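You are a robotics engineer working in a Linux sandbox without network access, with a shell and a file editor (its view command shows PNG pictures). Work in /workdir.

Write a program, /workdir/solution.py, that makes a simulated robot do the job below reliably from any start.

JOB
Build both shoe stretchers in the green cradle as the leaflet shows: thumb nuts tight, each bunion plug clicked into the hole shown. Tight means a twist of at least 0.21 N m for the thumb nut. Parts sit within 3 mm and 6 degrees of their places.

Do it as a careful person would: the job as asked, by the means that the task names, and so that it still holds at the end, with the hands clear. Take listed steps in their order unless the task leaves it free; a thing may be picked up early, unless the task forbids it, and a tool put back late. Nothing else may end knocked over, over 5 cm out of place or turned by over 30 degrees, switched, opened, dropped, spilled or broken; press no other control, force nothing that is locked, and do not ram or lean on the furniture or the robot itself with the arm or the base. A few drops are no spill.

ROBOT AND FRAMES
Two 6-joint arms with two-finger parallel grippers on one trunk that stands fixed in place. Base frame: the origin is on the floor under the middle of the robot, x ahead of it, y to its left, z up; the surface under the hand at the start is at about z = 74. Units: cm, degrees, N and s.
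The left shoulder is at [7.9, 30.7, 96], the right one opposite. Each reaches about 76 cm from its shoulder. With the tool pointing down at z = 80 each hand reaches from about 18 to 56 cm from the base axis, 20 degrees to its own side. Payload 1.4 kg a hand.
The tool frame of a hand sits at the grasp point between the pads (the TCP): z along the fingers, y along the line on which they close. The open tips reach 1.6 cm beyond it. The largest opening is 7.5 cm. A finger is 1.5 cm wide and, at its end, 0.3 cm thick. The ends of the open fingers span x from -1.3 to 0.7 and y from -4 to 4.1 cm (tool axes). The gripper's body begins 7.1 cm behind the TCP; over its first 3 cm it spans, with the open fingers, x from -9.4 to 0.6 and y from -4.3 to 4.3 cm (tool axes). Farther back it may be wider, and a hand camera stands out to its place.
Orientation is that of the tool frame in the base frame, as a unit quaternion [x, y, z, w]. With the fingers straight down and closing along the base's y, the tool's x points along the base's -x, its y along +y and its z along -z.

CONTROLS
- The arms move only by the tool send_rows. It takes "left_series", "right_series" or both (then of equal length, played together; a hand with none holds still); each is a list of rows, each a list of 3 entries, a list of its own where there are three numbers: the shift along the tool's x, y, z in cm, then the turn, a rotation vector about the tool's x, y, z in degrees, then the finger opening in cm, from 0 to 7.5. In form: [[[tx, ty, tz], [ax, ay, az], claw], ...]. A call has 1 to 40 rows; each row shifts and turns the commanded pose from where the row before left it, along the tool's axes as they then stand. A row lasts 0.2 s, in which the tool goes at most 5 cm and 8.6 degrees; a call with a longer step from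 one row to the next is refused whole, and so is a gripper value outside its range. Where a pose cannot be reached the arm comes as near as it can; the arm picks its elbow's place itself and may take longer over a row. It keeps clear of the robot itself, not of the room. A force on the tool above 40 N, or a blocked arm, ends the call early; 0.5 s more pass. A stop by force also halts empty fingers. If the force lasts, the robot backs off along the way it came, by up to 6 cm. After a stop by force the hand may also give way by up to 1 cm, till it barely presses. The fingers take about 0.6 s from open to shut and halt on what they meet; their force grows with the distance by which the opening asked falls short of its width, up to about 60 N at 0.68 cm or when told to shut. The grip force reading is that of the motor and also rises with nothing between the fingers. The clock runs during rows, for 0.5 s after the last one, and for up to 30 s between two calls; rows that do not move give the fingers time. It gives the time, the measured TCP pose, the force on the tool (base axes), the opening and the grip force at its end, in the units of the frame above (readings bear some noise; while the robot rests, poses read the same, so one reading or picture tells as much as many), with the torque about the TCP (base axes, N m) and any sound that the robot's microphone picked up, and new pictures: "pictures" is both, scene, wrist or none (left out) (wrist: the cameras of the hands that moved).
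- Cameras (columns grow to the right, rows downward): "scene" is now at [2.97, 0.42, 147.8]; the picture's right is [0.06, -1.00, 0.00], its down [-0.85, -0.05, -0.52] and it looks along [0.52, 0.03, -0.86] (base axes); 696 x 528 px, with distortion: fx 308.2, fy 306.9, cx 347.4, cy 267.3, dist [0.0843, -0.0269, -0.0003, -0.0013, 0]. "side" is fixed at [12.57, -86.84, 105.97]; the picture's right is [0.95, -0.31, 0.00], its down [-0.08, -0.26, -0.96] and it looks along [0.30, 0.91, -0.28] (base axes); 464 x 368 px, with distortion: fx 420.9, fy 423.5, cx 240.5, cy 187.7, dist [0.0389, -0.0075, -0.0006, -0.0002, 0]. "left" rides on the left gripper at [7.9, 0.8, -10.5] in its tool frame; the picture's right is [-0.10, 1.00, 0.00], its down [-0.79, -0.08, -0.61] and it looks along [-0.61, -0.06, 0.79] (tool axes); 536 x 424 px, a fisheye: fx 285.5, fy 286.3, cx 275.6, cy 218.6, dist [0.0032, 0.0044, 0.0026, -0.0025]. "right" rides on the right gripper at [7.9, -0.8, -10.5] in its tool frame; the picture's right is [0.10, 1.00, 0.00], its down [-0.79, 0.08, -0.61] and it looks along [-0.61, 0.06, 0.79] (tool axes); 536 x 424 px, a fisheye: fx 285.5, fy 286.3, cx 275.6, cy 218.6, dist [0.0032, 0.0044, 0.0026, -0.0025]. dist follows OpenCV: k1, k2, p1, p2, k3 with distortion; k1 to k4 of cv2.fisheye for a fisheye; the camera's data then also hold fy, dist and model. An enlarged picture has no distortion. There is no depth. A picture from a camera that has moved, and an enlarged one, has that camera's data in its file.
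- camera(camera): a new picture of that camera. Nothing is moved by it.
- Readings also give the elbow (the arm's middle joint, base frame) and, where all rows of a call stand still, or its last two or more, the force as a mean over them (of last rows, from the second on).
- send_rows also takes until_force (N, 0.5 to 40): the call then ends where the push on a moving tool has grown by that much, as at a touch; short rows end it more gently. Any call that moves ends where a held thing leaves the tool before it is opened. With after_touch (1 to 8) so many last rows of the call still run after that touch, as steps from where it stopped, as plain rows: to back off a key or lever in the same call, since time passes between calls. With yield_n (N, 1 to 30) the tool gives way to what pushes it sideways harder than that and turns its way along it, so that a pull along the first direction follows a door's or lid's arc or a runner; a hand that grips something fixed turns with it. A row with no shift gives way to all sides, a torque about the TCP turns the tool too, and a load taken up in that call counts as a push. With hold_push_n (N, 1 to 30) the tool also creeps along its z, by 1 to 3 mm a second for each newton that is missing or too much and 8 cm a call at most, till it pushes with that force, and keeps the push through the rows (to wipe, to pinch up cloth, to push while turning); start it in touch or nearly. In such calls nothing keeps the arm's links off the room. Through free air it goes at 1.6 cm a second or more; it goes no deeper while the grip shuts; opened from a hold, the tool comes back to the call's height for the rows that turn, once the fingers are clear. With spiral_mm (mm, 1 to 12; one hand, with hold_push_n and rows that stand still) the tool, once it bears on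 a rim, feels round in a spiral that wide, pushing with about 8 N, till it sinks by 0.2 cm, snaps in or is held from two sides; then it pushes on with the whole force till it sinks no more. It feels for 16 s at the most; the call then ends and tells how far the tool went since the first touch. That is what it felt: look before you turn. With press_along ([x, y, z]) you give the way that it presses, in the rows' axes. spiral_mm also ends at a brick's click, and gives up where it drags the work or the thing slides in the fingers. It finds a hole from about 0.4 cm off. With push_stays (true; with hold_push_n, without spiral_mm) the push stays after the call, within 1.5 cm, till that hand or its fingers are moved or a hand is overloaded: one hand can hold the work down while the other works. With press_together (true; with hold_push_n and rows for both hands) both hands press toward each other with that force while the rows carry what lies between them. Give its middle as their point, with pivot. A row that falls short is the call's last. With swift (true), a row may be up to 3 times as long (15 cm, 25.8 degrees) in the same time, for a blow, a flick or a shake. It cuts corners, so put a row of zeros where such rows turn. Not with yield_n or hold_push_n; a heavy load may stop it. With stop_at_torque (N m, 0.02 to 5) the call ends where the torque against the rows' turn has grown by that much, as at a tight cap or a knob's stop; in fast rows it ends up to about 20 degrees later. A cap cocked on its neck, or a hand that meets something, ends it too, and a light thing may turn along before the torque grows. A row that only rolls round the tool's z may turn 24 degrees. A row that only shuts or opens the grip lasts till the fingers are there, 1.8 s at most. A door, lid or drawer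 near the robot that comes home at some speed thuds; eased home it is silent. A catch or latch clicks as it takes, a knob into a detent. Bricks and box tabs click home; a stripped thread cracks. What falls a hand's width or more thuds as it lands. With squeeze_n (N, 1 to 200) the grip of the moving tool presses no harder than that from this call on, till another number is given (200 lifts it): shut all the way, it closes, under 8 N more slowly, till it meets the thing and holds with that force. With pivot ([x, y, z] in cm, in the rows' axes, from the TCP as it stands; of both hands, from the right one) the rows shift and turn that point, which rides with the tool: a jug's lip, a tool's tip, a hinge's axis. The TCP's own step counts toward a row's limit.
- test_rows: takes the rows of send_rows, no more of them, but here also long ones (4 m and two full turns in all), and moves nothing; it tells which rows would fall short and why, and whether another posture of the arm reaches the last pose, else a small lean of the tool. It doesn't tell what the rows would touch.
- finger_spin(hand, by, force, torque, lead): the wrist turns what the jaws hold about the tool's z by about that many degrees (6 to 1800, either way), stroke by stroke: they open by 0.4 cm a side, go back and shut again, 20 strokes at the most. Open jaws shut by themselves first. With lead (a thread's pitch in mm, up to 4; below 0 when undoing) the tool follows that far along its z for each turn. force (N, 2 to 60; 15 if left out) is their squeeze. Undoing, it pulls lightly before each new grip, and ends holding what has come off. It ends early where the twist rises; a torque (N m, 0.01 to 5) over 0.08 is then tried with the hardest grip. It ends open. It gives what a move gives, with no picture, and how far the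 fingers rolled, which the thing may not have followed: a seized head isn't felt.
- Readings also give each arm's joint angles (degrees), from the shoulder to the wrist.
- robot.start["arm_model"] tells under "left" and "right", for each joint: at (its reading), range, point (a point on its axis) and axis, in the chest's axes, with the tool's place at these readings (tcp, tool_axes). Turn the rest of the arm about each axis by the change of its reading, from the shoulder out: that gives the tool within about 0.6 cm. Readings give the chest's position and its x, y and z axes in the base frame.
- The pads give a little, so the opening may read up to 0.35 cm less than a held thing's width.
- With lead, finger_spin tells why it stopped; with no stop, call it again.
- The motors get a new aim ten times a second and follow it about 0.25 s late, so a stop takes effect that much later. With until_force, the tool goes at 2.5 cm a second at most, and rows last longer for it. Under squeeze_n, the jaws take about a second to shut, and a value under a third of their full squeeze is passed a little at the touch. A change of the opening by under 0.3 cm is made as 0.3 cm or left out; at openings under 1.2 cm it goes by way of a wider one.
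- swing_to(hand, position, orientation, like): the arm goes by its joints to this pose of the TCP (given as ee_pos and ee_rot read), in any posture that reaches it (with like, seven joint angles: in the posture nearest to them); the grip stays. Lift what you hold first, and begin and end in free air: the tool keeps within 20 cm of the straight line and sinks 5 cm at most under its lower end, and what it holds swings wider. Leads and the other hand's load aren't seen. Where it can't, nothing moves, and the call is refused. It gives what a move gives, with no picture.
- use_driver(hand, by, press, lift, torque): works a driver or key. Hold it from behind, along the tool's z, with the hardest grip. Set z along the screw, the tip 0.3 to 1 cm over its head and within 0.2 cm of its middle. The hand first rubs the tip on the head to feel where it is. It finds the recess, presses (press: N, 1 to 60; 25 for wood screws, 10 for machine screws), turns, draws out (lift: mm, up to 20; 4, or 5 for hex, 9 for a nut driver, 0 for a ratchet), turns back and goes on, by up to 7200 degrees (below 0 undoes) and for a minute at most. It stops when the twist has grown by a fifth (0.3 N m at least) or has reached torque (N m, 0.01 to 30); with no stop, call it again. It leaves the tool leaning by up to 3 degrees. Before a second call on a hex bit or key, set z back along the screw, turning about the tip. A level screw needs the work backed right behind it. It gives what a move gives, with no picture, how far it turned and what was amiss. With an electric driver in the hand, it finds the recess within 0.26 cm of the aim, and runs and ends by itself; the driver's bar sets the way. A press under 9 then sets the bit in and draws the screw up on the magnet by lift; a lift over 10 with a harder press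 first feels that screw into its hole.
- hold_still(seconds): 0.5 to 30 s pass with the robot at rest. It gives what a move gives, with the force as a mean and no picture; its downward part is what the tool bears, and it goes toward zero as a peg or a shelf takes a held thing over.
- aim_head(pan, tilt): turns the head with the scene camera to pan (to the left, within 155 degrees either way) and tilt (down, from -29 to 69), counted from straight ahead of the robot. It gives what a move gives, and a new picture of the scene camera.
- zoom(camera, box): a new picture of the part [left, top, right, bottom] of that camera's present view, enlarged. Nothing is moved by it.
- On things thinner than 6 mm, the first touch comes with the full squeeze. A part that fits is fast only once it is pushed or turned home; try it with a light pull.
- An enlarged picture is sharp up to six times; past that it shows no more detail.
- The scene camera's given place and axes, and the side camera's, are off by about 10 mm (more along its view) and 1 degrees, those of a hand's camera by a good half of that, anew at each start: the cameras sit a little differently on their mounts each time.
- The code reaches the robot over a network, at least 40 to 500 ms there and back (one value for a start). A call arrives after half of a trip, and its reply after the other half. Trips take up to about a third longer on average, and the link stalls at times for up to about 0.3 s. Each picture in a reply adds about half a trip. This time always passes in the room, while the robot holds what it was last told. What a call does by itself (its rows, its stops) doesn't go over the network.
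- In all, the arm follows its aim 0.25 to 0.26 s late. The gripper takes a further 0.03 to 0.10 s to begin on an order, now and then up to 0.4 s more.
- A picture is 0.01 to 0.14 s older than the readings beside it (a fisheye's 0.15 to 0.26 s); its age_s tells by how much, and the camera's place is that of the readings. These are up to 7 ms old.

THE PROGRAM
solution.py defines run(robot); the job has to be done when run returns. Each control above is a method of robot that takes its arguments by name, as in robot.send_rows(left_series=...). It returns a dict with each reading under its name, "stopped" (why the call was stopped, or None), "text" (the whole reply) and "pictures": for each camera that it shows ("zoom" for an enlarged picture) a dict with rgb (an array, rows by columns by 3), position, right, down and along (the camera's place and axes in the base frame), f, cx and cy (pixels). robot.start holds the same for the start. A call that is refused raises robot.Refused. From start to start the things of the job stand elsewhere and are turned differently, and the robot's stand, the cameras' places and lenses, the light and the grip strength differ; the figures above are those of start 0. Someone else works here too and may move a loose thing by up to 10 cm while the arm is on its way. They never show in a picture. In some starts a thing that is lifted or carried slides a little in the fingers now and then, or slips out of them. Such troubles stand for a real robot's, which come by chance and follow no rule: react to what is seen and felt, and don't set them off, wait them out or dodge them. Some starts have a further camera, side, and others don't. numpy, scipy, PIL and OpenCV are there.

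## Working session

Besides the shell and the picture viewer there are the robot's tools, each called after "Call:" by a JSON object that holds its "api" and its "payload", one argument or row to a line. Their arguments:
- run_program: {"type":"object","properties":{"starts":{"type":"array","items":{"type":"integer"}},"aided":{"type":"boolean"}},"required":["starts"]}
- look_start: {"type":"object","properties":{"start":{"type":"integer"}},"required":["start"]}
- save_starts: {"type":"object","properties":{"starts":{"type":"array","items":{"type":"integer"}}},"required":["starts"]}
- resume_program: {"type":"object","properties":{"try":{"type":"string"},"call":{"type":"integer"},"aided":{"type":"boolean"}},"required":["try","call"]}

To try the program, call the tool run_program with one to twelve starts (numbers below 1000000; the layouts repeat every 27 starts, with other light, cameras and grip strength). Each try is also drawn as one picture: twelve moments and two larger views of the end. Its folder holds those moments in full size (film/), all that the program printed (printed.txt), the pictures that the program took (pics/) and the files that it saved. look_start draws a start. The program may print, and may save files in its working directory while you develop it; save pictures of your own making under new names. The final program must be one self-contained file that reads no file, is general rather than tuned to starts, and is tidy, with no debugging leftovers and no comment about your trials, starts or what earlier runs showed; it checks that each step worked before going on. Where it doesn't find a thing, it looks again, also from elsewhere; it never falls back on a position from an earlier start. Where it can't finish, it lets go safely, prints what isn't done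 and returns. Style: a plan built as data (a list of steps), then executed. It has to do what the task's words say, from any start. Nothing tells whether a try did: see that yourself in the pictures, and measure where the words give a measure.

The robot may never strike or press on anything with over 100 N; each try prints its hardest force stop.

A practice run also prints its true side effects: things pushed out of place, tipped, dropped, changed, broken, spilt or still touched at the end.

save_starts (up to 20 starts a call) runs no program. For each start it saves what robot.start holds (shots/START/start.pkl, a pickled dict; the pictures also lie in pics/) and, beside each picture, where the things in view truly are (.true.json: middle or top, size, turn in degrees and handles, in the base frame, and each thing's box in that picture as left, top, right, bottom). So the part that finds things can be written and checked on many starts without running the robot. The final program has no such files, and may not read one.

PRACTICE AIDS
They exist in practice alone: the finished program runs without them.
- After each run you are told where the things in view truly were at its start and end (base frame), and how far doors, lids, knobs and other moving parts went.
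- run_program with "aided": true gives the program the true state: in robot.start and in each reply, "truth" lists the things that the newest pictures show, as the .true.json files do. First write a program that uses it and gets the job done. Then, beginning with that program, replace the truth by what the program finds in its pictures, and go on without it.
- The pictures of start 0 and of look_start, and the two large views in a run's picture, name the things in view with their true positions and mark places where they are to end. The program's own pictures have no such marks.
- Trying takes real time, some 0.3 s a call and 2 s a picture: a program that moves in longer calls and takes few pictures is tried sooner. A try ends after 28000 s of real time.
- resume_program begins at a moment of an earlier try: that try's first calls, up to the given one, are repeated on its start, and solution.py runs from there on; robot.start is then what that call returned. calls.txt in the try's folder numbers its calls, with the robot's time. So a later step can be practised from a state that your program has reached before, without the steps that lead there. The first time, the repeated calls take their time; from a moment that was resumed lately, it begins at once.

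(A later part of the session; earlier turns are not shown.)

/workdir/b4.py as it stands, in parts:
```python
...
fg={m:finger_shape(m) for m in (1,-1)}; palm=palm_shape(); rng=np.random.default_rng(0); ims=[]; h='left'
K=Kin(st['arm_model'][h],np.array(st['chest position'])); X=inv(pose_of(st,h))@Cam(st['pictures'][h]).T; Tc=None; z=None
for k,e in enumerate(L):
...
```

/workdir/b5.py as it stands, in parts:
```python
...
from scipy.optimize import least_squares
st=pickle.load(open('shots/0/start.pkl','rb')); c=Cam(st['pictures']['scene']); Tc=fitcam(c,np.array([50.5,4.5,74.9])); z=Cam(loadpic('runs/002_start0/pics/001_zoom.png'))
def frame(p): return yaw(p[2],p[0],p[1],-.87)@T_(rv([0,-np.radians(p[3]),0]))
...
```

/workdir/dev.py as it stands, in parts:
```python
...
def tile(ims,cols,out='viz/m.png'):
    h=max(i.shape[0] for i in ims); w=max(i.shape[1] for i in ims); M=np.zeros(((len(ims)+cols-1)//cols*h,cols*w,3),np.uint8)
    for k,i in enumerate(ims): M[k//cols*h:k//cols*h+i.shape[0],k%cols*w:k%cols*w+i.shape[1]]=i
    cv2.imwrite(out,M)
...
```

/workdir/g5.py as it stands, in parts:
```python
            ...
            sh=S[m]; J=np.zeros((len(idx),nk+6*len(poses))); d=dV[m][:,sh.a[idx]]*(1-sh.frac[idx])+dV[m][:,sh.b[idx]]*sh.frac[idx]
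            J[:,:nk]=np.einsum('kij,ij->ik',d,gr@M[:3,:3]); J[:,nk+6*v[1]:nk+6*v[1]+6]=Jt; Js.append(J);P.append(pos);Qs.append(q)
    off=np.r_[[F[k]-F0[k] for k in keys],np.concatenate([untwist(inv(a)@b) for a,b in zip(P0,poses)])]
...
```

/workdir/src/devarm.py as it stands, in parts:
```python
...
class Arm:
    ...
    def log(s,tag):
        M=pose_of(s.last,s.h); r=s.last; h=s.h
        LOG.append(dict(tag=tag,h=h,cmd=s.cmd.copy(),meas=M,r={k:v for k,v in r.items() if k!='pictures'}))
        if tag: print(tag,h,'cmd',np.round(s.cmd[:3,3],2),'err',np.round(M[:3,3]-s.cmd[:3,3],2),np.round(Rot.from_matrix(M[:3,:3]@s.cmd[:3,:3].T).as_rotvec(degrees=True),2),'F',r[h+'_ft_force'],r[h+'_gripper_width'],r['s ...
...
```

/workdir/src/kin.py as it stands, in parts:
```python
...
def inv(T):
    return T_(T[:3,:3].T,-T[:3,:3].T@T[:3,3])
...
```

View /workdir/viz/m.png

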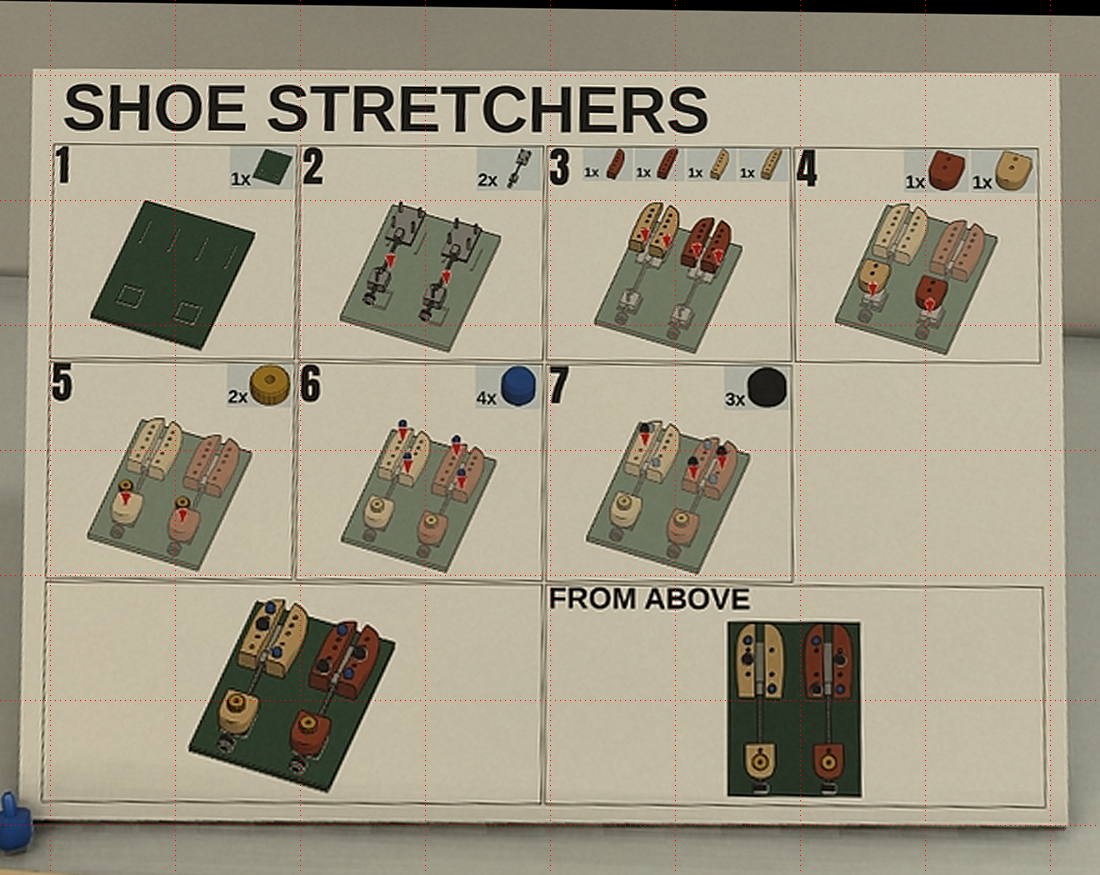

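```bash
mkdir -p /workdir/p && cd /workdir && cat > p/10_geometry.py <<'EOF'
"""Builds the two shoe stretchers of the leaflet in the green cradle.

All poses are 4x4 matrices in the bench frame: its origin lies on the board under the middle of the
cradle, x points away from the robot and z up. Lengths are in cm. A twist is a small shift and
rotation vector, in bench axes, about the origin of the thing that it moves.
"""
from collections import namedtuple

import cv2
import numpy as np
from scipy.spatial import ConvexHull
from scipy.spatial.transform import Rotation

DEG = np.pi / 180
X, Y, Z = np.eye(3)
RANDOM = np.random.default_rng(0)


class Trouble(Exception):
    """A move or a check did not work out."""


# ---------------------------------------------------------------------------------- geometry

def unit(v):
    return v / (np.linalg.norm(v, axis=-1, keepdims=True) + 1e-12)


def turn(vector):
    return Rotation.from_rotvec(vector).as_matrix()


def rotvec(R):
    return Rotation.from_matrix(R).as_rotvec()


def pose(R=np.eye(3), p=np.zeros(3)):
    R, p = np.asarray(R, float), np.asarray(p, float)
    T = np.zeros(np.broadcast_shapes(R.shape[:-2], p.shape[:-1]) + (4, 4))
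    T[..., :3, :3], T[..., :3, 3], T[..., 3, 3] = R, p, 1
    return T


def shift(x, y, z):
    return pose(p=[x, y, z])


def inverse(T):
    R = np.swapaxes(T[..., :3, :3], -1, -2)
    return pose(R, -(R @ T[..., :3, 3:])[..., 0])


def apply(T, points):
    return np.asarray(points, float) @ T[:3, :3].T + T[:3, 3]


def nudge(T, twist):
    return pose(turn(twist[3:]) @ T[:3, :3], T[:3, 3] + twist[:3])


def between(A, B):
    """The twist that takes pose A to pose B."""
    return np.r_[B[:3, 3] - A[:3, 3], rotvec(B[:3, :3] @ A[:3, :3].T)]


def carry(source, point):
    """The matrix that turns a twist about the point source into the same motion about another point."""
    A = np.eye(6)
    A[:3, 3:] = np.cross(point - source, np.eye(3))
    return A


def upright(direction):
    """The least rotation that makes this direction point straight up."""
    axis = np.cross(direction, Z)
    angle = np.arctan2(np.linalg.norm(axis), direction[2])
    return turn(angle * (unit(axis) if np.linalg.norm(axis) > 1e-6 else X))


def spins(step):
    return turn(np.arange(0, 360, step)[:, None] * DEG * Z)


def doubt(across, up, lean, yaw):
    """The covariance of a pose, from its spreads in cm and degrees."""
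    return np.diag(np.r_[across, across, up, lean * DEG, lean * DEG, yaw * DEG] ** 2)

EOF
cat > p/20_shapes.py <<'EOF'

# ---------------------------------------------------------------------------------- shapes

DECK, TABLE, LANE = 1.36, -0.87, 6.2
TOE_HOLES = [(-5.04, 3.6), (-2.44, 3.1), (0.16, 2.68), (1.86, 2.68), (3.56, 2.68)]
HOLE_LINE = 0.48


class Shape:
    """The edges of a thing, to lay over pictures, and its convex pieces, which hide and obstruct."""

    def __init__(self, step=0.06):
        self.corners, self.edges, self.pieces, self.step = np.zeros((0, 3)), [], [], step

    def loft(self, rings, material, splits=()):
        G = np.array(rings, float)
        count, n, first = len(G), G.shape[1], len(self.corners)
        self.corners = np.vstack([self.corners, G.reshape(-1, 3)])
        H = np.roll(G, -1, 1)
        normals, middles = unit(np.cross(H[1:] - G[:-1], G[1:] - H[:-1])), (G[1:] + G[:-1]) / 2
        normals *= np.sign((normals * (middles - middles.mean(1, keepdims=True))).sum())
        caps = [unit(np.cross(G[i], H[i]).sum(0)) for i in (0, -1)]
        caps = [np.tile(c * np.sign(c @ (G[i].mean(0) - G.mean((0, 1)))), (1, n, 1)) for c, i in zip(caps, (0, -1))]
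        faces = np.concatenate([caps[0], normals, caps[1]])
        for i in range(count):
            for j in range(n):
                a = first + i * n
                self.edges.append((a + j, a + (j + 1) % n, faces[i, j], faces[i + 1, j], material, False))
                if i < count - 1:
                    self.edges.append((a + j, a + n + j, normals[i, j - 1], normals[i, j], material, False))
        cuts = [0, *splits, count - 1]
        self.pieces += [G[a:b + 1].reshape(-1, 3) for a, b in zip(cuts, cuts[1:])]
        return self

    def box(self, x0, x1, y0, y1, z0, z1, material):
        return self.loft([[(x0, y0, z), (x1, y0, z), (x1, y1, z), (x0, y1, z)] for z in (z0, z1)], material)

    def turned(self, at, profile, material, axis=2, n=20):
        angles = np.arange(n) * 2 * np.pi / n
        circle = np.c_[np.cos(angles), np.sin(angles), np.zeros(n)] * 2 / (1 + np.cos(np.pi / n))
        return self.loft([at + np.roll(r * circle + h * Z, (axis + 1) % 3, 1) for r, h in profile], material)

    def patch(self, rim, facing):
        """A dark flat patch on the surface."""
        rim, first = np.array(rim, float), len(self.corners)
        self.corners = np.vstack([self.corners, rim])
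        for j in range(len(rim)):
            k = (j + 1) % len(rim)
            self.edges.append((first + j, first + k, facing, unit(rim[j] + rim[k] - 2 * rim.mean(0)), 'hole', True))
        return self

    def hole(self, at, radius, slope=0., up=1.):
        angles = np.arange(16) * np.pi / 8
        rim = at + 1.01 * radius * np.c_[np.cos(angles), np.sin(angles), slope * np.cos(angles)]
        return self.patch(rim, up * unit(np.array([-slope, 0, 1.])))

    def done(self):
        a, b, face1, face2, material, flat = map(np.array, zip(*self.edges))
        along = self.corners[b] - self.corners[a]
        counts = np.maximum(1, np.round(np.linalg.norm(along, axis=1) / self.step)).astype(int)
        counts[(face1 * face2).sum(1) > 0.99999] = 0
        e = np.repeat(np.arange(len(a)), counts)
        self.tangents = along[e] / counts[e, None]
        order = np.arange(len(e)) - np.repeat(np.cumsum(counts) - counts, counts) + 0.5
        self.points = self.corners[a[e]] + self.tangents * order[:, None]
        self.face1, self.face2, self.material, self.flat = face1[e], face2[e], material[e], flat[e]
        self.sharp = (self.face1 * self.face2).sum(1) < 0.5
        self.outward = np.where(self.flat[:, None], self.face2, self.face1 + self.face2)
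        self.middle = (self.corners.min(0) + self.corners.max(0)) / 2
        self.radius = np.linalg.norm(self.corners - self.middle, axis=1).max()
        self.solids = []
        for piece in self.pieces:
            planes = ConvexHull(piece).equations
            planes = planes[np.unique(np.round(planes, 3), axis=0, return_index=True)[1]]
            centre = (piece.max(0) + piece.min(0)) / 2
            self.solids.append((planes, centre, np.linalg.norm(piece - centre, axis=1).max()))
        return self

    def hides(self, eye, points, grow):
        """Which points have this shape between them and the eye, all in the shape's own frame."""
        hidden, rays = np.zeros(len(points), bool), points - eye
        squares = (rays * rays).sum(1)
        for planes, centre, radius in self.solids:
            nearest = eye + np.clip(rays @ (centre - eye) / squares, 0, 1)[:, None] * rays
            i = np.flatnonzero((((nearest - centre) ** 2).sum(1) < (radius + grow + 0.05) ** 2) & ~hidden)
            if len(i):
                rate = rays[i] @ planes[:, :3].T
                rate[np.abs(rate) < 1e-9] = 1e-9
                t = (grow - planes[:, :3] @ eye - planes[:, 3]) / rate
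                hidden[i] = np.where(rate < 0, t, 0).max(1).clip(0) < np.where(rate > 0, t, 1).min(1).clip(None, 1)
        return hidden

    def distance(self, points):
        """A lower bound on the distance of each point from the shape, below zero inside it."""
        return np.min([(points @ planes[:, :3].T + planes[:, 3]).max(-1) for planes, _, _ in self.solids], 0)


def bench_shape():
    s = Shape(0.1).box(-15.4, 15.4, -11.93, 11.93, 0, DECK - 0.02, 'green')
    s.box(-17.86, 17.84, -43.85, 43.85, TABLE + 0.05, 0, 'board')
    for side in (1, -1):
        y, foot = side * LANE, DECK - 0.02
        for k in (1, -1):
            s.box(5.03, 11., *sorted([y + k * 2.9, y + k * 3.32]), foot, DECK + 0.48, 'rail')
            s.box(-10.81, -6.09, *sorted([y + k * 1.91, y + k * 2.27]), foot, DECK + 0.55, 'rail')
            s.box(*sorted([-8.45 + k * 2., -8.45 + k * 2.36]), y - 1.91, y + 1.91, foot, DECK + 0.55, 'rail')
        s.box(-11.45, 11.45, side * 40.46 - 1.4, side * 40.46 + 1.4, 0, 1.31, 'rack')
        for x in (-9, -3, 3, 9):
            s.hole([x, side * 40.46, 1.31], 0.33)
    return s.done()


def leaflet_shape():
    """The sheet lies in its own xy plane, with x running up from its foot."""
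    s = Shape(0.2).box(0, 30.1, -20.6, 20.6, -0.2, 0, 'rail')
    for rim in ([(8.13, -7.07), (8.13, -12.43), (1.13, -12.45), (1.13, -7.05)],
                [(24.97, 16.19), (24.01, 11.73), (18.95, 13.7), (20.11, 18.41)],
                [(9., 11.7), (7.4, 6.2), (1.4, 8.8), (3., 14.4)]):
        s.patch([(x, y, 0) for x, y in rim], Z)
    return s.done()


def spindle_shape():
    s = Shape().box(3.06, 11.95, -2.77, 2.77, 0, 0.52, 'metal').box(2.65, 4.7, -0.62, 0.62, 0, 2.28, 'metal')
    s.box(-10.27, -6.63, -1.75, 1.75, 0, 2.1, 'metal')
    pins = [(x, k * 2.12, 0.5, top) for x, top in ((6.2, 3.81), (10.5, 3.39)) for k in (1, -1)]
    for x, y, foot, top in pins + [(-9.4, 0, 2.1, 6.35), (-7.3, 0, 2.1, 3.93)]:
        s.turned([x, y, 0], [(0.29, foot), (0.29, top - 0.15), (0.2, top)], 'pin')
    s.turned(1.36 * Z, [(0.33, -13.), (0.33, 2.65)], 'rod', axis=0)
    return s.turned(1.36 * Z, [(0.78, -14.98), (1.24, -14.7), (1.24, -13.31), (0.78, -13.02)], 'black', axis=0).done()


def toe_shape(side, wood):
    rings = []
    for x, y, z in [(-6.65, 1.36, 3.6), (-3.65, 1.56, 3.6), (-1.43, 1.77, 2.68), (1.5, 1.77, 2.68),
                    (3.5, 1.6, 2.68), (5., 1.08, 2.68), (6., 0.36, 2.25), (6.65, -0.91, 1.83)]:
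        r = 0.5 if x > 6.5 else 0.88
        bend = [(x, y - r + r * np.cos(a), z - r + r * np.sin(a)) for a in np.linspace(0, np.pi / 2, 5)]
        rings.append([(x, -1.8, 0), (x, y, 0), *bend, (x, -1.8, z)])
    s = Shape().loft(np.array(rings) * [1, side, 1], wood, splits=[2])
    for i, (x, z) in enumerate(TOE_HOLES):
        s.hole([x, -HOLE_LINE * side, z], 0.32, slope=-0.414 * (i == 1))
    return s.done()


def heel_shape(wood):
    rings, r = [], 0.52
    for d, z in [(0, 0)] + [(r - r * np.cos(a), 2.8 - r + r * np.sin(a)) for a in np.linspace(0, np.pi / 2, 4)]:
        back = [(-0.49 - (2.6 - d) * np.cos(a), (2.69 - d) * np.sin(a), z) for a in np.linspace(-90, 90, 17) * DEG]
        rings.append([(3.21, d - 2.7, z), *back, (3.21, 2.7 - d, z)])
    return Shape().loft(rings, wood).hole([0, 0, 2.8], 0.34).hole([2.1, 0, 2.8], 0.34).done()


def nut_shape():
    s = Shape().turned([0, 0, 0], [(1.4, -0.9), (1.4, 0.9)], 'brass', n=32)
    return s.hole([0, 0, 0.9], 0.3).hole([0, 0, -0.9], 0.3, up=-1.).done()


def plug_shape(r, material):
    """The origin lies under the head, where the stem begins."""
    s = Shape(0.04).turned([0, 0, 0], [(r, 0), (r, 0.84), (0.72 * r, 1.26), (0.2 * r, 1.4)], material, n=28)
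    return s.turned([0, 0, 0], [(0.17, -0.8), (0.26, -0.65), (0.26, 0)], material, n=14).done()


FINGER_RINGS = [(1.6, -0.22, 0.6, 0.03, 0.23), (1.5, -0.34, 0.7, 0, 0.29), (-1.05, -2.5, 0.7, 0, 0.73),
                (-3.6, -5.3, 0.7, 0.2, 1.78), (-4.8, -8.9, 0.7, 0.3, 2.28), (-5.8, -8.9, 0.7, 0.4, 2.45)]


def finger_shape(side):
    """In the tool's axes, with the pad at y = 0."""
    rings = [[(x0, y0, z), (x1, y0, z), (x1, y1, z), (x0, y1, z)] for z, x0, x1, y0, y1 in FINGER_RINGS]
    return Shape().loft(np.array(rings) * [1, side, 1], 'finger', splits=[2, 3]).done()


BENCH, LEAFLET = bench_shape(), leaflet_shape()
FINGERS = {side: finger_shape(side) for side in (1, -1)}
PALM = Shape(0.5).box(-9.4, 0.8, -5.2, 5.2, -10., -5.8, 'finger').done()

EOF
cat > p/30_vision.py <<'EOF'

# ---------------------------------------------------------------------------------- vision

# How an outline of each material shows: weights on the step, from outside to inside, of
# log(R/G), log(G/B) and log brightness, and on the size of the brightness step whatever its sign.
CONTRAST = {
    'green': (-4, 0, 0, 0), 'board': (0, 5, 0, 0), 'metal': (0, -5, 0, 0.5), 'pin': (0, -4, 0, 1.5),
    'rod': (0, -3, 0, 0), 'cedar': (4, 0, 0, 0.5), 'beech': (2, 2, 0, 2.5), 'rack': (4, 0, -1, 0.5),
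    'blue': (-1.2, -1.2, 0, 0), 'black': (0, -1, -1.3, 0), 'brass': (1, 2.5, 0, 0.3), 'hole': (0, 0, -2, 0),
    'rail': (0, 0, 0, 2.5), 'crease': (0, 0, 0, 2.5), 'finger': (0, 0, -1.3, 0),
}
PIXEL_NOISE = 2.
Outline = namedtuple('Outline', 'points pixels normals materials')


def tones(rgb):
    f = np.log(rgb + 8)
    return np.stack([f[..., 0] - f[..., 1], f[..., 1] - f[..., 2], f.mean(-1)], -1)


def sample(image, pixels):
    pixels = pixels.astype(np.float32)
    return cv2.remap(image, pixels[..., 0], pixels[..., 1], cv2.INTER_LINEAR, borderMode=cv2.BORDER_REPLICATE)


class Body:
    """A shape at a pose that is known within a covariance."""

    def __init__(self, shape, T, cov=None, grow=-0.02):
        self.shape, self.T, self.cov, self.grow = shape, T, cov, grow
        self.match, self.shown = 0., 0


class View:
    """A picture, the pose of its camera and the parts of the hand that are in it."""

    def __init__(self, picture, to_bench=np.eye(4)):
        u, _, v = np.linalg.svd(np.array([picture['right'], picture['down'], picture['along']], float).T)
        self.T = to_bench @ pose(u @ v, picture['position'])
        self.focal = np.array([picture['f'], picture.get('fy', picture['f'])])
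        self.centre = np.array([picture['cx'], picture['cy']])
        self.model, self.dist = picture.get('model'), picture.get('dist')
        self.rgb = cv2.GaussianBlur(np.asarray(picture['rgb'], np.float32), (0, 0), 0.6)
        self.hand = []

    def project(self, points):
        P = (points - self.T[:3, 3]) @ self.T[:3, :3]
        x, y, z, k = P[..., 0], P[..., 1], P[..., 2], self.dist
        if self.model == 'fisheye':
            r = np.hypot(x, y) + 1e-9
            t = np.arctan2(r, z)
            s = t * t
            scale = t * (1 + s * (k[0] + s * (k[1] + s * (k[2] + s * k[3])))) / r
            return np.stack([x * scale, y * scale], -1) * self.focal + self.centre
        x, y = x / np.maximum(z, 0.1), y / np.maximum(z, 0.1)
        if self.model == 'radial':
            s = np.minimum(x * x + y * y, 2.2)
            g = 1 + s * (k[0] + s * (k[1] + s * k[4]))
            x, y = (x * g + 2 * k[2] * x * y + k[3] * (s + 2 * x * x), y * g + k[2] * (s + 2 * y * y) + 2 * k[3] * x * y)
        return np.stack([x, y], -1) * self.focal + self.centre

    def inside(self, pixels):
        ok = ((pixels > 3) & (pixels < np.array(self.rgb.shape[1::-1]) - 4)).all(-1)
        return ok & (np.linalg.norm(pixels - self.centre, axis=-1) < 285) if self.model == 'fisheye' else ok

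    def clear(self, points, bodies):
        """Which points are hidden neither by the bodies nor by the hand."""
        ok = np.ones(len(points), bool)
        for body in [*self.hand, *bodies]:
            N = inverse(body.T)
            ok[ok] = ~body.shape.hides(apply(N, self.T[:3, 3]), apply(N, points[ok]), body.grow)
        return ok

    def outline(self, body):
        """The edge points of a body that face the camera, a few pixels apart."""
        s, R = body.shape, body.T[:3, :3]
        rays = apply(inverse(body.T), self.T[:3, 3]) - s.points
        front1, front2 = np.einsum('ij,ij->i', rays, s.face1) > 0, np.einsum('ij,ij->i', rays, s.face2) > 0
        rim = (front1 != front2) | s.flat
        i = np.flatnonzero(np.where(s.flat, front1, rim | (front1 & front2 & s.sharp)))
        points = apply(body.T, s.points[i])
        pixels = self.project(points)
        along = self.project(points + s.tangents[i] @ R.T) - pixels
        ok = self.inside(pixels)
        run = np.cumsum(ok * np.minimum((1 + s.flat[i]) * np.linalg.norm(along, axis=1) / 3, 1))
        ok &= np.diff(np.floor(run), prepend=0) > 0
        i, points, pixels, along = i[ok], points[ok], pixels[ok], along[ok]
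        normals = unit(np.c_[-along[:, 1], along[:, 0]])
        normals[((self.project(points + 0.01 * s.outward[i] @ R.T) - pixels) * normals).sum(1) < 0] *= -1
        return Outline(points, pixels, normals, np.where(rim[i], s.material[i], 'crease'))

    def edges(self, line, reach):
        """Along each normal of an outline: the offsets of the likeliest edges and how well they suit."""
        steps = np.arange(-reach - 3, reach + 4)
        rays = line.pixels[:, None] + steps[:, None] * line.normals[:, None]
        aside = (line.normals[:, ::-1] * [-1, 1])[:, None]
        profile = sum(sample(self.rgb, rays + k * aside) for k in (-1, 0, 1)) / 3
        slope = np.linalg.norm(profile[:, 2:] - profile[:, :-2], axis=2)
        before, here, after = slope[:, 1:-3], slope[:, 2:-2], slope[:, 3:-1]
        F = tones(profile)
        step = (F[:, :-6] + F[:, 1:-5] - F[:, 5:-1] - F[:, 6:]) / 2
        weights = np.array([CONTRAST[m] for m in line.materials])
        suit = (step * weights[:, None, :3]).sum(2) + np.abs(step[..., 2]) * weights[:, 3:]
        suit = np.where((here > before) & (here >= after), np.clip(suit - 0.1, 0, 1) * here / (here + 8), 0)
        offsets = steps[3:-3] + 0.5 * (after - before) / np.maximum(2 * here - before - after, 1e-6)
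        best = np.argsort(-suit, 1)[:, :4]
        return np.take_along_axis(offsets, best, 1), np.take_along_axis(suit, best, 1)

    def gradient(self, line):
        """How far each point moves along its normal, in pixels, for a shift along each bench axis."""
        return np.stack([((self.project(line.points + 1e-3 * e) - line.pixels) * line.normals).sum(1) * 1e3
                         for e in (X, Y, Z)], 1)


def search(J, offsets, suit, reach):
    """The parameters, each of unit spread, that lay the most outline points on edges."""
    pick = RANDOM.permutation(len(J))[:250]
    J, offsets, suit = J[pick], offsets[pick], suit[pick]
    grid, n = np.arange(-reach - 1, reach + 1.1, 0.5), J.shape[1]
    mean, best, spread = np.zeros(n), np.zeros(n), np.eye(n)
    for width in np.geomspace(max(reach / 6, 1.2), 1, 6):
        table = (suit[:, None] * np.exp(-0.5 * ((grid[:, None] - offsets[:, None]) / width) ** 2)).max(2)
        table[:, [0, -1]] = 0
        tries = np.vstack([best, mean + RANDOM.standard_normal((600, n)) @ spread.T])
        at = np.clip(np.round((tries @ J.T + reach + 1) * 2), 0, len(grid) - 1).astype(int)
        score = table[np.arange(len(J)), at].sum(1) * 60 / max(len(J), 60) - 0.25 * (tries ** 2).sum(1)
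        top = tries[np.argsort(-score)[:25]]
        best, mean = top[0], (top.mean(0) + top[0]) / 2
        spread = np.linalg.cholesky(1.5 * np.cov(top.T) + 1e-3 * np.eye(n))
    return best


def root(cov):
    values, vectors = np.linalg.eigh(cov)
    return vectors * np.sqrt(np.maximum(values, 0))


def align(views, bodies, others=(), eye=None, held=None):
    """Moves the bodies, within their covariances, till their outlines lie on the edges in the views.

    The others only hide things. The eye is a body that carries the camera, the hand and the held
    body along; it is moved as well. Sets each body's cov, match (0 to 1) and shown (points in view).
    """
    movers = [b for b in (*bodies, eye) if b is not None and b.cov is not None]
    blocks = {b: slice(6 * i, 6 * i + 6) for i, b in enumerate(movers)}
    priors = {b: (b.T, root(b.cov)) for b in movers}
    riders = [(r, inverse(eye.T) @ r.T) for v in views for r in (v, *v.hand, held) if r] if eye else []
    z = np.zeros(6 * len(movers))

    def place():
        for b, (T, spread) in priors.items():
            b.T = nudge(T, spread @ z[blocks[b]])
        for rider, T in riders:
            rider.T = nudge(eye.T @ T, priors[held][1] @ z[blocks[held]]) if rider is held else eye.T @ T

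    def measure(chosen, span):
        rows = []
        for view in views:
            lines = [view.outline(b) for b in chosen]
            ok = view.clear(np.vstack([line.points for line in lines]), [*bodies, *others])
            for b, line, keep in zip(chosen, lines, np.split(ok, np.cumsum([len(line.points) for line in lines]))):
                if keep.sum() >= 4:
                    line = Outline(*[column[keep] for column in line])
                    g, J = view.gradient(line), np.zeros((keep.sum(), len(z)))
                    for mover, sign in ((b, 1), (None if b is held else eye, -1)):
                        if mover in blocks:
                            lever = np.cross(line.points - mover.T[:3, 3], g)
                            J[:, blocks[mover]] = sign * np.c_[g, lever] @ priors[mover][1]
                    rows.append((b, view, line, J))
        if not rows:
            return None
        J = np.vstack([row[3] for row in rows])
        reach = 4 if span is None else int(np.clip(3 * np.percentile(np.linalg.norm(J[:, span], axis=1), 80) + 2, 4, 50))
        offsets, suit = map(np.vstack, zip(*[view.edges(line, reach) for _, view, line, _ in rows]))
        return J, offsets, suit, reach, np.concatenate([[bodies.index(row[0])] * len(row[3]) for row in rows])

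    vague = [b for b in bodies if b.cov is not None and b.cov[0, 0] + b.cov[1, 1] > 0.12 ** 2]
    for mover in [eye] * (eye is not None) + vague:
        chosen = [b for b in bodies if b is not held and b not in vague] if mover is eye else [mover]
        for scale in (1., 0.3):
            seen = measure(chosen, blocks[mover]) if chosen else None
            if seen is None or seen[3] <= 4:
                break
            J, offsets, suit, reach, _ = seen
            z[blocks[mover]] += scale * search(scale * J[:, blocks[mover]], offsets, suit, reach)
            place()
            if reach < 12:
                break
    info, weight, owner = np.eye(len(z)), np.zeros(0), np.zeros(0)
    for widths in ((2.5, 2, 1.5, 1.2), (1.2, 1, 1, 1)):
        seen = measure(bodies, None)
        if seen is None:
            break
        J, offsets, suit, _, owner = seen
        dz = np.zeros(len(z))
        for width in widths:
            votes = suit * np.exp(-0.5 * ((offsets - (J @ dz)[:, None]) / width) ** 2)
            total = votes.sum(1)
            aim, weight = (votes * offsets).sum(1) / (total + 1e-12), total / (total + 0.15)
            info = J.T @ (J * weight[:, None]) / PIXEL_NOISE ** 2 + np.eye(len(z))
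            dz = np.linalg.solve(info, J.T @ (weight * aim) / PIXEL_NOISE ** 2 - z)
        z += dz
        place()
    posterior = np.linalg.inv(info)
    for b, (_, spread) in priors.items():
        b.cov = spread @ posterior[blocks[b], blocks[b]] @ spread.T
    for i, b in enumerate(bodies):
        b.shown = int((owner == i).sum())
        b.match = weight[owner == i].mean() if b.shown else 0.

EOF
cat > p/40_arm.py <<'EOF'

# ---------------------------------------------------------------------------------- arms

JOINTS = [0, 1, 3, 4, 5, 6]
PLAY = np.array([0.22, 0.09, 0.07, 0.06, 0.09, 0.09]) * DEG      # half the backlash of each joint
FRICTION = np.array([0.27, 0.65, 0.55, 0.45, 0.4, 0.4]) * DEG    # how far each joint trails its aim
# Spreads of the errors of an arm: its foot, joint zeros, sag, joint scales, backlash, the links,
# the camera's mount, and what is left over near one posture, at the joints and at the tool.
FLAWS = np.r_[[1.] * 3, [1. * DEG] * 3, [1.7 * DEG] * 6, [0.5 * DEG] * 6, [0.6 * DEG] * 6, [0.05 * DEG] * 6,
              [0.15 * DEG] * 15, [0.5] * 3, [0.5 * DEG] * 3, [0.07 * DEG] * 6, [0.05] * 3, [0.12 * DEG] * 3]


class Chain:
    """The geometry of one arm, as its motors count it."""

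    def __init__(self, model, chest):
        self.q0, self.limits = np.array(model['at'])[JOINTS] * DEG, np.array(model['range'])[JOINTS] * DEG
        self.points = apply(chest, np.array(model['point'])[JOINTS])
        self.axes = unit(np.array(model['axis'])[JOINTS]) @ chest[:3, :3].T
        u, _, v = np.linalg.svd(np.array(model['tool_axes']).T)
        self.T0 = chest @ pose(u @ v, model['tcp'])
        foot, shoulder, elbow, wrist, across, roll = self.points
        crossing = roll + self.axes[5] * ((across - roll) @ self.axes[5])
        self.crossing = apply(inverse(self.T0), crossing)
        self.shoulder = np.hypot(*(shoulder - foot)[:2]), shoulder[2]
        self.links = np.linalg.norm(elbow - shoulder), np.linalg.norm(wrist - elbow)
        self.wrist = (crossing - wrist) @ self.axes[4], (crossing - wrist) @ np.cross(self.axes[3], self.axes[4])
        self.zero = np.zeros(6)
        self.zero = self.q0 - self.solve(self.T0)

    def forward(self, q):
        """The tool's pose, its Jacobian and the frames of the links, each with its origin on its joint."""
        T, links = np.eye(4), []
        for R, point in zip(turn(self.axes * (q - self.q0)[:, None]), self.points):
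            T = T @ pose(R, point - R @ point)
            links.append(pose(T[:3, :3], apply(T, point)))
        links, T = np.array(links), T @ self.T0
        axes = (links[:, :3, :3] @ self.axes[..., None])[..., 0]
        return T, np.vstack([np.cross(axes, T[:3, 3] - links[:, :3, 3]).T, axes.T]), links

    def solve(self, T):
        """Joint angles for any array of poses; the elbow comes out straight where they are too far."""
        x, a = T[..., :3, 0], T[..., :3, 2]
        W = T[..., :3, :3] @ self.crossing + T[..., :3, 3]
        dx, dy = W[..., 0] - self.points[0, 0], W[..., 1] - self.points[0, 1]
        bearing = np.arctan2(dy, dx)
        c, s = np.cos(bearing), np.sin(bearing)
        pitch = np.arctan2(a[..., 0] * c + a[..., 1] * s, -a[..., 2])
        cp, sp = np.cos(pitch), np.sin(pitch)
        ahead = np.stack([c * cp, s * cp, sp], -1)
        roll = np.arctan2((x * np.cross(a, ahead)).sum(-1), -(x * ahead).sum(-1))
        r = np.hypot(dx, dy) - self.shoulder[0] - self.wrist[0] * cp - self.wrist[1] * sp
        h = W[..., 2] - self.shoulder[1] - self.wrist[0] * sp + self.wrist[1] * cp
        upper, lower = self.links
        bend = np.arccos(np.clip((r * r + h * h - upper ** 2 - lower ** 2) / (2 * upper * lower), -1, 1))
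        rise = np.arctan2(h, r) + np.arctan2(lower * np.sin(bend), upper + lower * np.cos(bend))
        side = np.arcsin(np.clip(a[..., 1] * c - a[..., 0] * s, -1, 1))
        return np.stack([-bearing, -rise, bend, rise - bend - pitch, side, roll], -1) + self.zero

    def slack(self, q):
        """How many degrees the joints keep from their ends, and the elbow from being nearly straight."""
        ends = np.minimum(q - self.limits[:, 0], self.limits[:, 1] - q).min(-1)
        return np.minimum(ends, q[..., 2] - self.zero[2] - 12 * DEG) / DEG


class Arm:
    """One arm. It learns from pictures where its tool truly is, and leads its joints against their friction."""

    def __init__(self, robot, name):
        self.robot, self.name, self.to_bench = robot, name, np.eye(4)
        self.chain = self.geometry()
        self.flaws, self.cov = np.zeros(len(FLAWS)), np.diag(FLAWS ** 2)
        self.q, self.play = self.chain.q0, np.zeros(6)
        self.bias, self.friction = np.zeros(6), FRICTION.copy()
        self.aim, self.claw, self.squeeze, self.held = None, robot.start[name + '_gripper_width'], None, None
        self.read(robot.start)
        self.camera = inverse(self.read_pose) @ View(robot.start['pictures'][name]).T
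        self.mount = np.eye(4)

    def geometry(self):
        start = self.robot.start
        chest = pose(np.array(start['chest axes']).T, start['chest position'])
        return Chain(start['arm_model'][self.name], self.to_bench @ chest)

    def refer_to(self, to_bench):
        self.to_bench = to_bench
        self.chain = self.geometry()

    def read(self, reply, path=()):
        """Takes over the readings of a reply; the path tells from which side each joint came."""
        self.reply, self.width = reply, reply[self.name + '_gripper_width']
        R = Rotation.from_quat(reply[self.name + '_ee_rot']).as_matrix()
        self.read_pose = self.to_bench @ pose(R, reply[self.name + '_ee_pos'])
        q = np.array(reply[self.name + '_joint angles'])[JOINTS] * DEG
        T, J, _ = self.chain.forward(q)
        weights = np.r_[[0.04 * DEG / 0.015] * 3, [1.] * 3] ** 2
        q = q + np.linalg.solve(J.T @ (J * weights[:, None]) + np.eye(6), J.T @ (weights * between(T, self.read_pose)))
        steps = np.diff([self.q, *path, q], axis=0)
        if len(path):
            steps = np.vstack([steps[:-2], steps[-2:].sum(0)]) if len(path) == 1 else steps[:-1]
        for step in steps:
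            self.play = np.clip(self.play - step / PLAY, -1, 1)
        moved = np.linalg.norm(q - self.q)
        keep = np.r_[np.ones(len(FLAWS) - 12), [np.exp(-moved / (3 * DEG))] * 6, [np.exp(-moved / (25 * DEG))] * 6]
        self.flaws = self.flaws * keep
        self.cov = self.cov * np.outer(keep, keep) + np.diag((1 - keep ** 2) * FLAWS ** 2)
        self.q = q

    def model(self, q, play):
        """The true pose of the tool at these motor angles, its Jacobian, and how the flaws bear on it."""
        T, J, links = self.chain.forward(q)
        T = T @ self.mount
        lever = np.cross(T[:3, 3] - 10 * T[:3, 2] - links[:, :3, 3], -Z) / 30
        tilts = [carry(L[:3, 3], T[:3, 3])[:, 3:] @ L[:3, :3] for L in links[:5]]
        effect = np.hstack([carry(links[0, :3, 3], T[:3, 3]), J, J * (lever * J[3:].T).sum(1), J * (q - self.chain.q0),
                            J * play, *tilts, np.kron(np.eye(2), T[:3, :3]), J, np.eye(6)])
        return nudge(T, effect @ self.flaws + J @ (PLAY * play)), J, effect

    def tool(self):
        return self.model(self.q, self.play)[0]

    def tool_cov(self):
        effect = self.model(self.q, self.play)[2]
        return effect @ self.cov @ effect.T

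    def learn(self, T, cov):
        """Takes in that the tool was seen at T, within cov."""
        expected, _, effect = self.model(self.q, self.play)
        prior = effect @ self.cov @ effect.T
        gain = self.cov @ effect.T @ np.linalg.inv(prior)
        self.cov = self.cov - gain @ (prior - cov) @ gain.T
        for _ in range(3):
            self.flaws = self.flaws + gain @ between(self.tool(), T)

    def rough_joints(self, tools):
        """Nearly the joint angles for an array of true tool poses."""
        foot = shift(*self.chain.points[0])
        return self.chain.solve(foot @ inverse(nudge(foot, self.flaws[:6])) @ tools) - self.flaws[6:12]

    def joints(self, T, play=np.zeros(6)):
        """The motor angles that bring the tool truly to T."""
        q = self.rough_joints(T)
        for _ in range(10):
            if self.chain.slack(q) < -8:
                break
            now, J, _ = self.model(q, play)
            step = np.linalg.solve(J, between(now, T))
            q = q + step * min(1, 0.2 / (np.abs(step).max() + 1e-9))
            if np.abs(step).max() < 1e-4:
                if self.chain.slack(q) > 1.5:
                    return q
                break
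        raise Trouble(f'the {self.name} arm does not reach that far')

    def reset(self, q=None):
        """Sets the commanded pose afresh, by default to where the arm stands, which takes any push off it."""
        self.aim = self.q + self.bias if q is None else q
        T = inverse(self.to_bench) @ self.chain.forward(self.aim)[0]
        self.read(self.robot.swing_to(hand=self.name, position=T[:3, 3].tolist(), like=np.insert(self.aim / DEG, 2, 0).tolist(),
                                      orientation=Rotation.from_matrix(T[:3, :3]).as_quat().tolist()))

    def send(self, aims, claw=None, path=(), **options):
        """Commands these motor angles, one for each row. Returns why the call was stopped, if it was."""
        self.claw = self.claw if claw is None else float(np.clip(claw, 0, 7.5))
        rows, T = [], self.chain.forward(self.aim)[0]
        for aim in aims:
            first, goal = self.aim, self.chain.forward(aim)[0]
            step = between(T, goal)
            parts = int(max(np.linalg.norm(step[:3]) / 4.5, np.linalg.norm(step[3:]) / (8 * DEG))) + 1
            for k in range(1, parts + 1):
                after = goal if k == parts else self.chain.forward(first + (aim - first) * k / parts)[0]
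                row = inverse(T) @ after
                rows.append([row[:3, 3].tolist(), (rotvec(row[:3, :3]) / DEG).tolist(), self.claw])
                T = after
            self.aim = aim
        for k in range(0, len(rows), 40):
            reply = self.robot.send_rows(**{self.name + '_series': rows[k:k + 40]}, **options)
            if reply['stopped']:
                break
        self.read(reply, () if reply['stopped'] else path)
        if reply['stopped'] or 'hold_push_n' in options:
            self.aim = None
        return reply['stopped']

    def follow(self, path, claw=None, **options):
        """Takes the links through these joint angles, each motor leading by its friction and backlash."""
        if self.aim is None:
            self.reset()
        before, last, aims = self.q, self.q + PLAY * self.play, []
        way, aim = np.zeros(6), self.aim
        for q in path:
            moving = np.abs(q - last) > 0.04 * DEG
            way, last = np.where(moving, np.sign(q - last), way), np.where(moving, q, last)
            aim = np.where(way != 0, q + self.bias + way * (self.friction + PLAY), aim)
            aims.append(aim)
        stopped = self.send(aims, claw, path, **options)
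        if stopped:
            raise Trouble(f'the {self.name} arm was {stopped}')
        surprise = np.clip(self.aim - self.q - self.bias - way * self.friction, -DEG, DEG) * np.abs(way)
        stuck = (self.q - before) * way < 0.03 * DEG if len(path) == 1 else np.zeros(6, bool)
        surprise = np.where(stuck, way * np.maximum(surprise * way, 0.2 * DEG), surprise)
        self.bias = np.clip(self.bias + 0.45 * surprise, -2.5 * DEG, 2.5 * DEG)
        self.friction = np.clip(self.friction + 0.25 * surprise * way, 0.5 * FRICTION, 2 * FRICTION)

    def line(self, A, B, step=1.5):
        """Joint angles along the straight way from one tool pose to another."""
        twist = between(A, B)
        count = int(max(np.linalg.norm(twist[:3]) / step, np.linalg.norm(twist[3:]) / (6 * DEG))) + 1
        return [self.joints(nudge(A, twist * k / count)) for k in range(1, count + 1)]

    def move(self, T, claw=None, step=1.5):
        self.follow(self.line(self.tool(), T, step), claw)

    def settle(self, T, within=0.06, height=0.15, tries=8):
        """Corrects the tool's pose till it is close enough to T."""
        for _ in range(tries):
            now, J, _ = self.model(self.q, self.play)
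            miss = between(now, T)
            posed = abs(miss[2]) < height and np.linalg.norm(miss[3:]) < within * 12 * DEG
            if posed and np.hypot(*miss[:2]) < within:
                return True
            step = np.linalg.solve(J, miss)
            if posed and np.hypot(*miss[:2]) < 0.16:
                wrist = np.linalg.solve(J[:2, 3:5].T @ J[:2, 3:5] + 9 * np.eye(2), J[:2, 3:5].T @ miss[:2])
                if np.linalg.norm(J[:2, 3:5] @ wrist - miss[:2]) < within / 2:
                    step = np.r_[0, 0, 0, wrist, 0]
            self.follow([self.q + PLAY * self.play + step])
        return False

    def grip(self, claw, squeeze=None, wait=1):
        """Opens or shuts the fingers while the arm stays where it is."""
        if self.aim is None:
            self.reset()
        self.send([self.aim] * wait, claw, **({'squeeze_n': squeeze} if squeeze else {}))

    def picture(self, box=None):
        """A view from the hand's camera, posed by the arm's model."""
        reply = self.robot.zoom(camera=self.name, box=box) if box else self.robot.camera(camera=self.name)
        view, tool = View(next(iter(reply['pictures'].values()))), self.tool()
        view.T, view.width = tool @ inverse(self.mount) @ self.camera, self.width
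        view.hand = [Body(shape, tool @ shift(0, side * self.width / 2, 0), grow=0.12) for side, shape in FINGERS.items()]
        view.hand.append(Body(PALM, tool, grow=0.2))
        return view

EOF
cat > t2.py <<'EOF'
import pickle,time
for f in ('10_geometry','20_shapes','30_vision','40_arm'): exec(open(f'p/{f}.py').read())
np.set_printoptions(precision=3,suppress=True,linewidth=200)
for s in (0,3,9):
  st=pickle.load(open(f'shots/{s}/start.pkl','rb'))
  class R: start=st
  for h in ('left','right'):
    a=Arm(R,h); a.refer_to(shift(-50,-4,-75)); c=a.chain; E=[]
    for k in range(200):
        q=c.q0+RANDOM.uniform(-1,1,6)*np.array([60,25,40,40,60,80])*DEG
        if c.slack(q)>0: E.append(c.solve(c.forward(q)[0])-q)
    print(h,np.percentile(np.abs(E),95,axis=0)/DEG,c.zero/DEG,c.links,c.wrist,c.crossing,c.shoulder)
t=time.time(); T=a.tool(); print(a.joints(shift(3,2,-4)@T),time.time()-t); print(a.camera)
EOF
python3 t2.py
```

```text
left [0.003 0.004 0.006 0.006 0.004 0.007] [-0.003 90.008 13.748 76.248 89.997 -0.005] (np.float64(26.403158901919287), np.float64(25.22912998896315)) (np.float64(-0.0054159907845112735), np.float64(7.404506447677598)) [ -4.402  -0.002 -16.63 ] (np.float64(2.000249984376951), np.float64(20.989999999999995))
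right [115.755  22.39   58.099  35.135 114.882 150.237] [ 12.028  80.188  -8.305 108.113  89.36   11.842] (np.float64(26.401166640889183), np.float64(25.216242781191653)) (np.float64(-0.004925840667043278), np.float64(-7.394733433863007)) [ -4.403   0.004 -16.631] (np.float64(2.0010497245196097), np.float64(20.989999999999995))
left [0.003 0.004 0.006 0.007 0.003 0.003] [ 0.001 90.006 13.746 76.244 89.995 -0.006] (np.float64(26.40363990058946), np.float64(25.22206573617633)) (np.float64(0.002186352260801354), np.float64(7.40538585892884)) [ -4.396   0.002 -16.63 ] (np.float64(2.0026232796010333), np.float64(21.0))
right [108.785  20.07   47.138  27.68  108.362 146.09 ] [ 33.814  80.109  -8.516 108.395  89.182  33.771] (np.float64(26.396198589948515), np.float64(25.231763711639346)) (np.float64(0.0036395455428248065), np.float64(-7.399903799364814)) [ -4.402  -0.003 -16.63 ] (np.float64(1.9961212388028902), np.float64(21.0))
left [0.007 0.005 0.008 0.024 0.014 0.015] [-0.01  90.011 13.748 76.237 90.005 -0.014] (np.float64(26.396685397981315), np.float64(25.226878522718586)) (np.float64(-0.0024158304478579997), np.float64(7.392898619730953)) [ -4.404  -0.004 -16.63 ] (np.float64(2.003921156133645), np.float64(20.989999999999995))
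right [115.183  20.128  40.476  24.988 107.306 149.6  ] [-48.383  78.285  -8.347 110.066  91.179 -48.109] (np.float64(26.394707802891098), np.float64(25.225205648319303)) (np.float64(0.0014124791654018464), np.float64(-7.393033697835785)) [ -4.404  -0.007 -16.633] (np.float64(2.0053179299053787), np.float64(20.989999999999995))
[-0.326  0.201  1.827  1.114  1.581 -0.324] 0.0026025772094726562
[[  0.097  -0.786  -0.611   7.9  ]
 [  0.995   0.077   0.059  -0.951]
 [  0.001  -0.613   0.79  -10.5  ]
 [  0.      0.      0.      1.   ]]
```

```bash
cd /workdir && python3 - <<'EOF'
import pickle
st=pickle.load(open('shots/0/start.pkl','rb')); print(st['arm_model']['right'])
s=open('p/40_arm.py').read()
s=s.replace("""        self.wrist = (crossing - wrist) @ self.axes[4], (crossing - wrist) @ np.cross(self.axes[3], self.axes[4])
        self.zero = np.zeros(6)
        self.zero = self.q0 - self.solve(self.T0)
""","""        self.wrist = np.linalg.norm(crossing - wrist)
        self.zero, self.signs = np.zeros(6), np.ones(6)
        self.signs = np.sign(self.solve(self.forward(self.q0 + 0.01)[0]) - self.solve(self.T0))
        self.zero = self.q0 - self.solve(self.T0)
""")
s=s.replace("self.shoulder[0] - self.wrist[0] * cp - self.wrist[1] * sp","self.shoulder[0] - self.wrist * sp").replace("self.shoulder[1] - self.wrist[0] * sp + self.wrist[1] * cp","self.shoulder[1] + self.wrist * cp")
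s=s.replace("side, roll], -1) + self.zero","side, roll], -1) * self.signs + self.zero")
open('p/40_arm.py','w').write(s)
EOF
sed -i 's/c.zero\/DEG,c.links/c.zero\/DEG,c.signs,c.links/' t2.py; python3 t2.py
```

```text
{'at': [6.01, 15.5, 0.0, 89.66, 74.48, 89.68, 5.92], 'range': [[-148.0, 173.0], [-88.0, 118.0], [0.0, 0.0], [2.0, 175.0], [-88.0, 88.0], [2.0, 178.0], [-118.0, 118.0]], 'point': [[6.0, -30.0, -4.09], [7.99, -29.79, 0.0], [7.99, -29.79, 0.0], [15.01, -29.05, 25.44], [40.08, -26.41, 24.82], [44.06, -25.99, 17.45], [40.15, -26.38, 13.89]], 'axis': [[0.0, 0.0, 1.0], [-0.1048, 0.9945, 0.0], [0.0, 0.0, 0.0], [-0.1048, 0.9945, 0.0], [-0.1048, 0.9945, 0.0], [-0.9945, -0.1048, -0.0062], [0.0056, 0.0062, -1.0]], 'slides': [False, False, False, False, False, False, False], 'tcp': [35.82, -26.31, 0.77], 'tool_axes': [[-1.0, -0.0017, -0.0056], [-0.0017, 1.0, 0.0062], [0.0056, 0.0062, -1.0]]}
left [0.003 0.005 0.015 0.015 0.004 0.007] [-0.003 90.02  13.735 76.249 89.997 -0.005] [1. 1. 1. 1. 1. 1.] (np.float64(26.403158901919287), np.float64(25.22912998896315)) 7.4045087829080565 [ -4.402  -0.002 -16.63 ] (np.float64(2.000249984376951), np.float64(20.989999999999995))
right [0.002 0.006 0.018 0.013 0.002 0.002] [-0.008 89.981 13.773 76.242 90.    -0.002] [-1.  1.  1.  1. -1. -1.] (np.float64(26.401166640889183), np.float64(25.216242781191653)) 7.394735595067009 [ -4.403   0.004 -16.631] (np.float64(2.0010497245196097), np.float64(20.989999999999995))
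left [0.003 0.005 0.009 0.008 0.003 0.003] [ 0.001 90.001 13.752 76.242 89.995 -0.006] [1. 1. 1. 1. 1. 1.] (np.float64(26.40363990058946), np.float64(25.22206573617633)) 7.405387152621401 [ -4.396   0.002 -16.63 ] (np.float64(2.0026232796010333), np.float64(21.0))
right [0.003 0.006 0.012 0.011 0.001 0.005] [ 0.006 90.002 13.756 76.23  89.998  0.009] [-1.  1.  1.  1. -1. -1.] (np.float64(26.396198589948515), np.float64(25.231763711639346)) 7.399905335127715 [ -4.402  -0.003 -16.63 ] (np.float64(1.9961212388028902), np.float64(21.0))
left [0.007 0.005 0.009 0.022 0.014 0.015] [-0.01  90.016 13.742 76.238 90.005 -0.014] [1. 1. 1. 1. 1. 1.] (np.float64(26.396685397981315), np.float64(25.226878522718586)) 7.392899299421696 [ -4.404  -0.004 -16.63 ] (np.float64(2.003921156133645), np.float64(20.989999999999995))
right [0.005 0.006 0.009 0.006 0.006 0.005] [ 0.003 90.011 13.751 76.242 90.001  0.009] [-1.  1.  1.  1. -1. -1.] (np.float64(26.394707802891098), np.float64(25.225205648319303)) 7.393035033372596 [ -4.404  -0.007 -16.633] (np.float64(2.0053179299053787), np.float64(20.989999999999995))
[-0.326  0.201  1.827  1.114  1.581 -0.324] 0.0019283294677734375
[[  0.097  -0.786  -0.611   7.9  ]
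 [  0.995   0.077   0.059  -0.951]
 [  0.001  -0.613   0.79  -10.5  ]
 [  0.      0.      0.      1.   ]]
```

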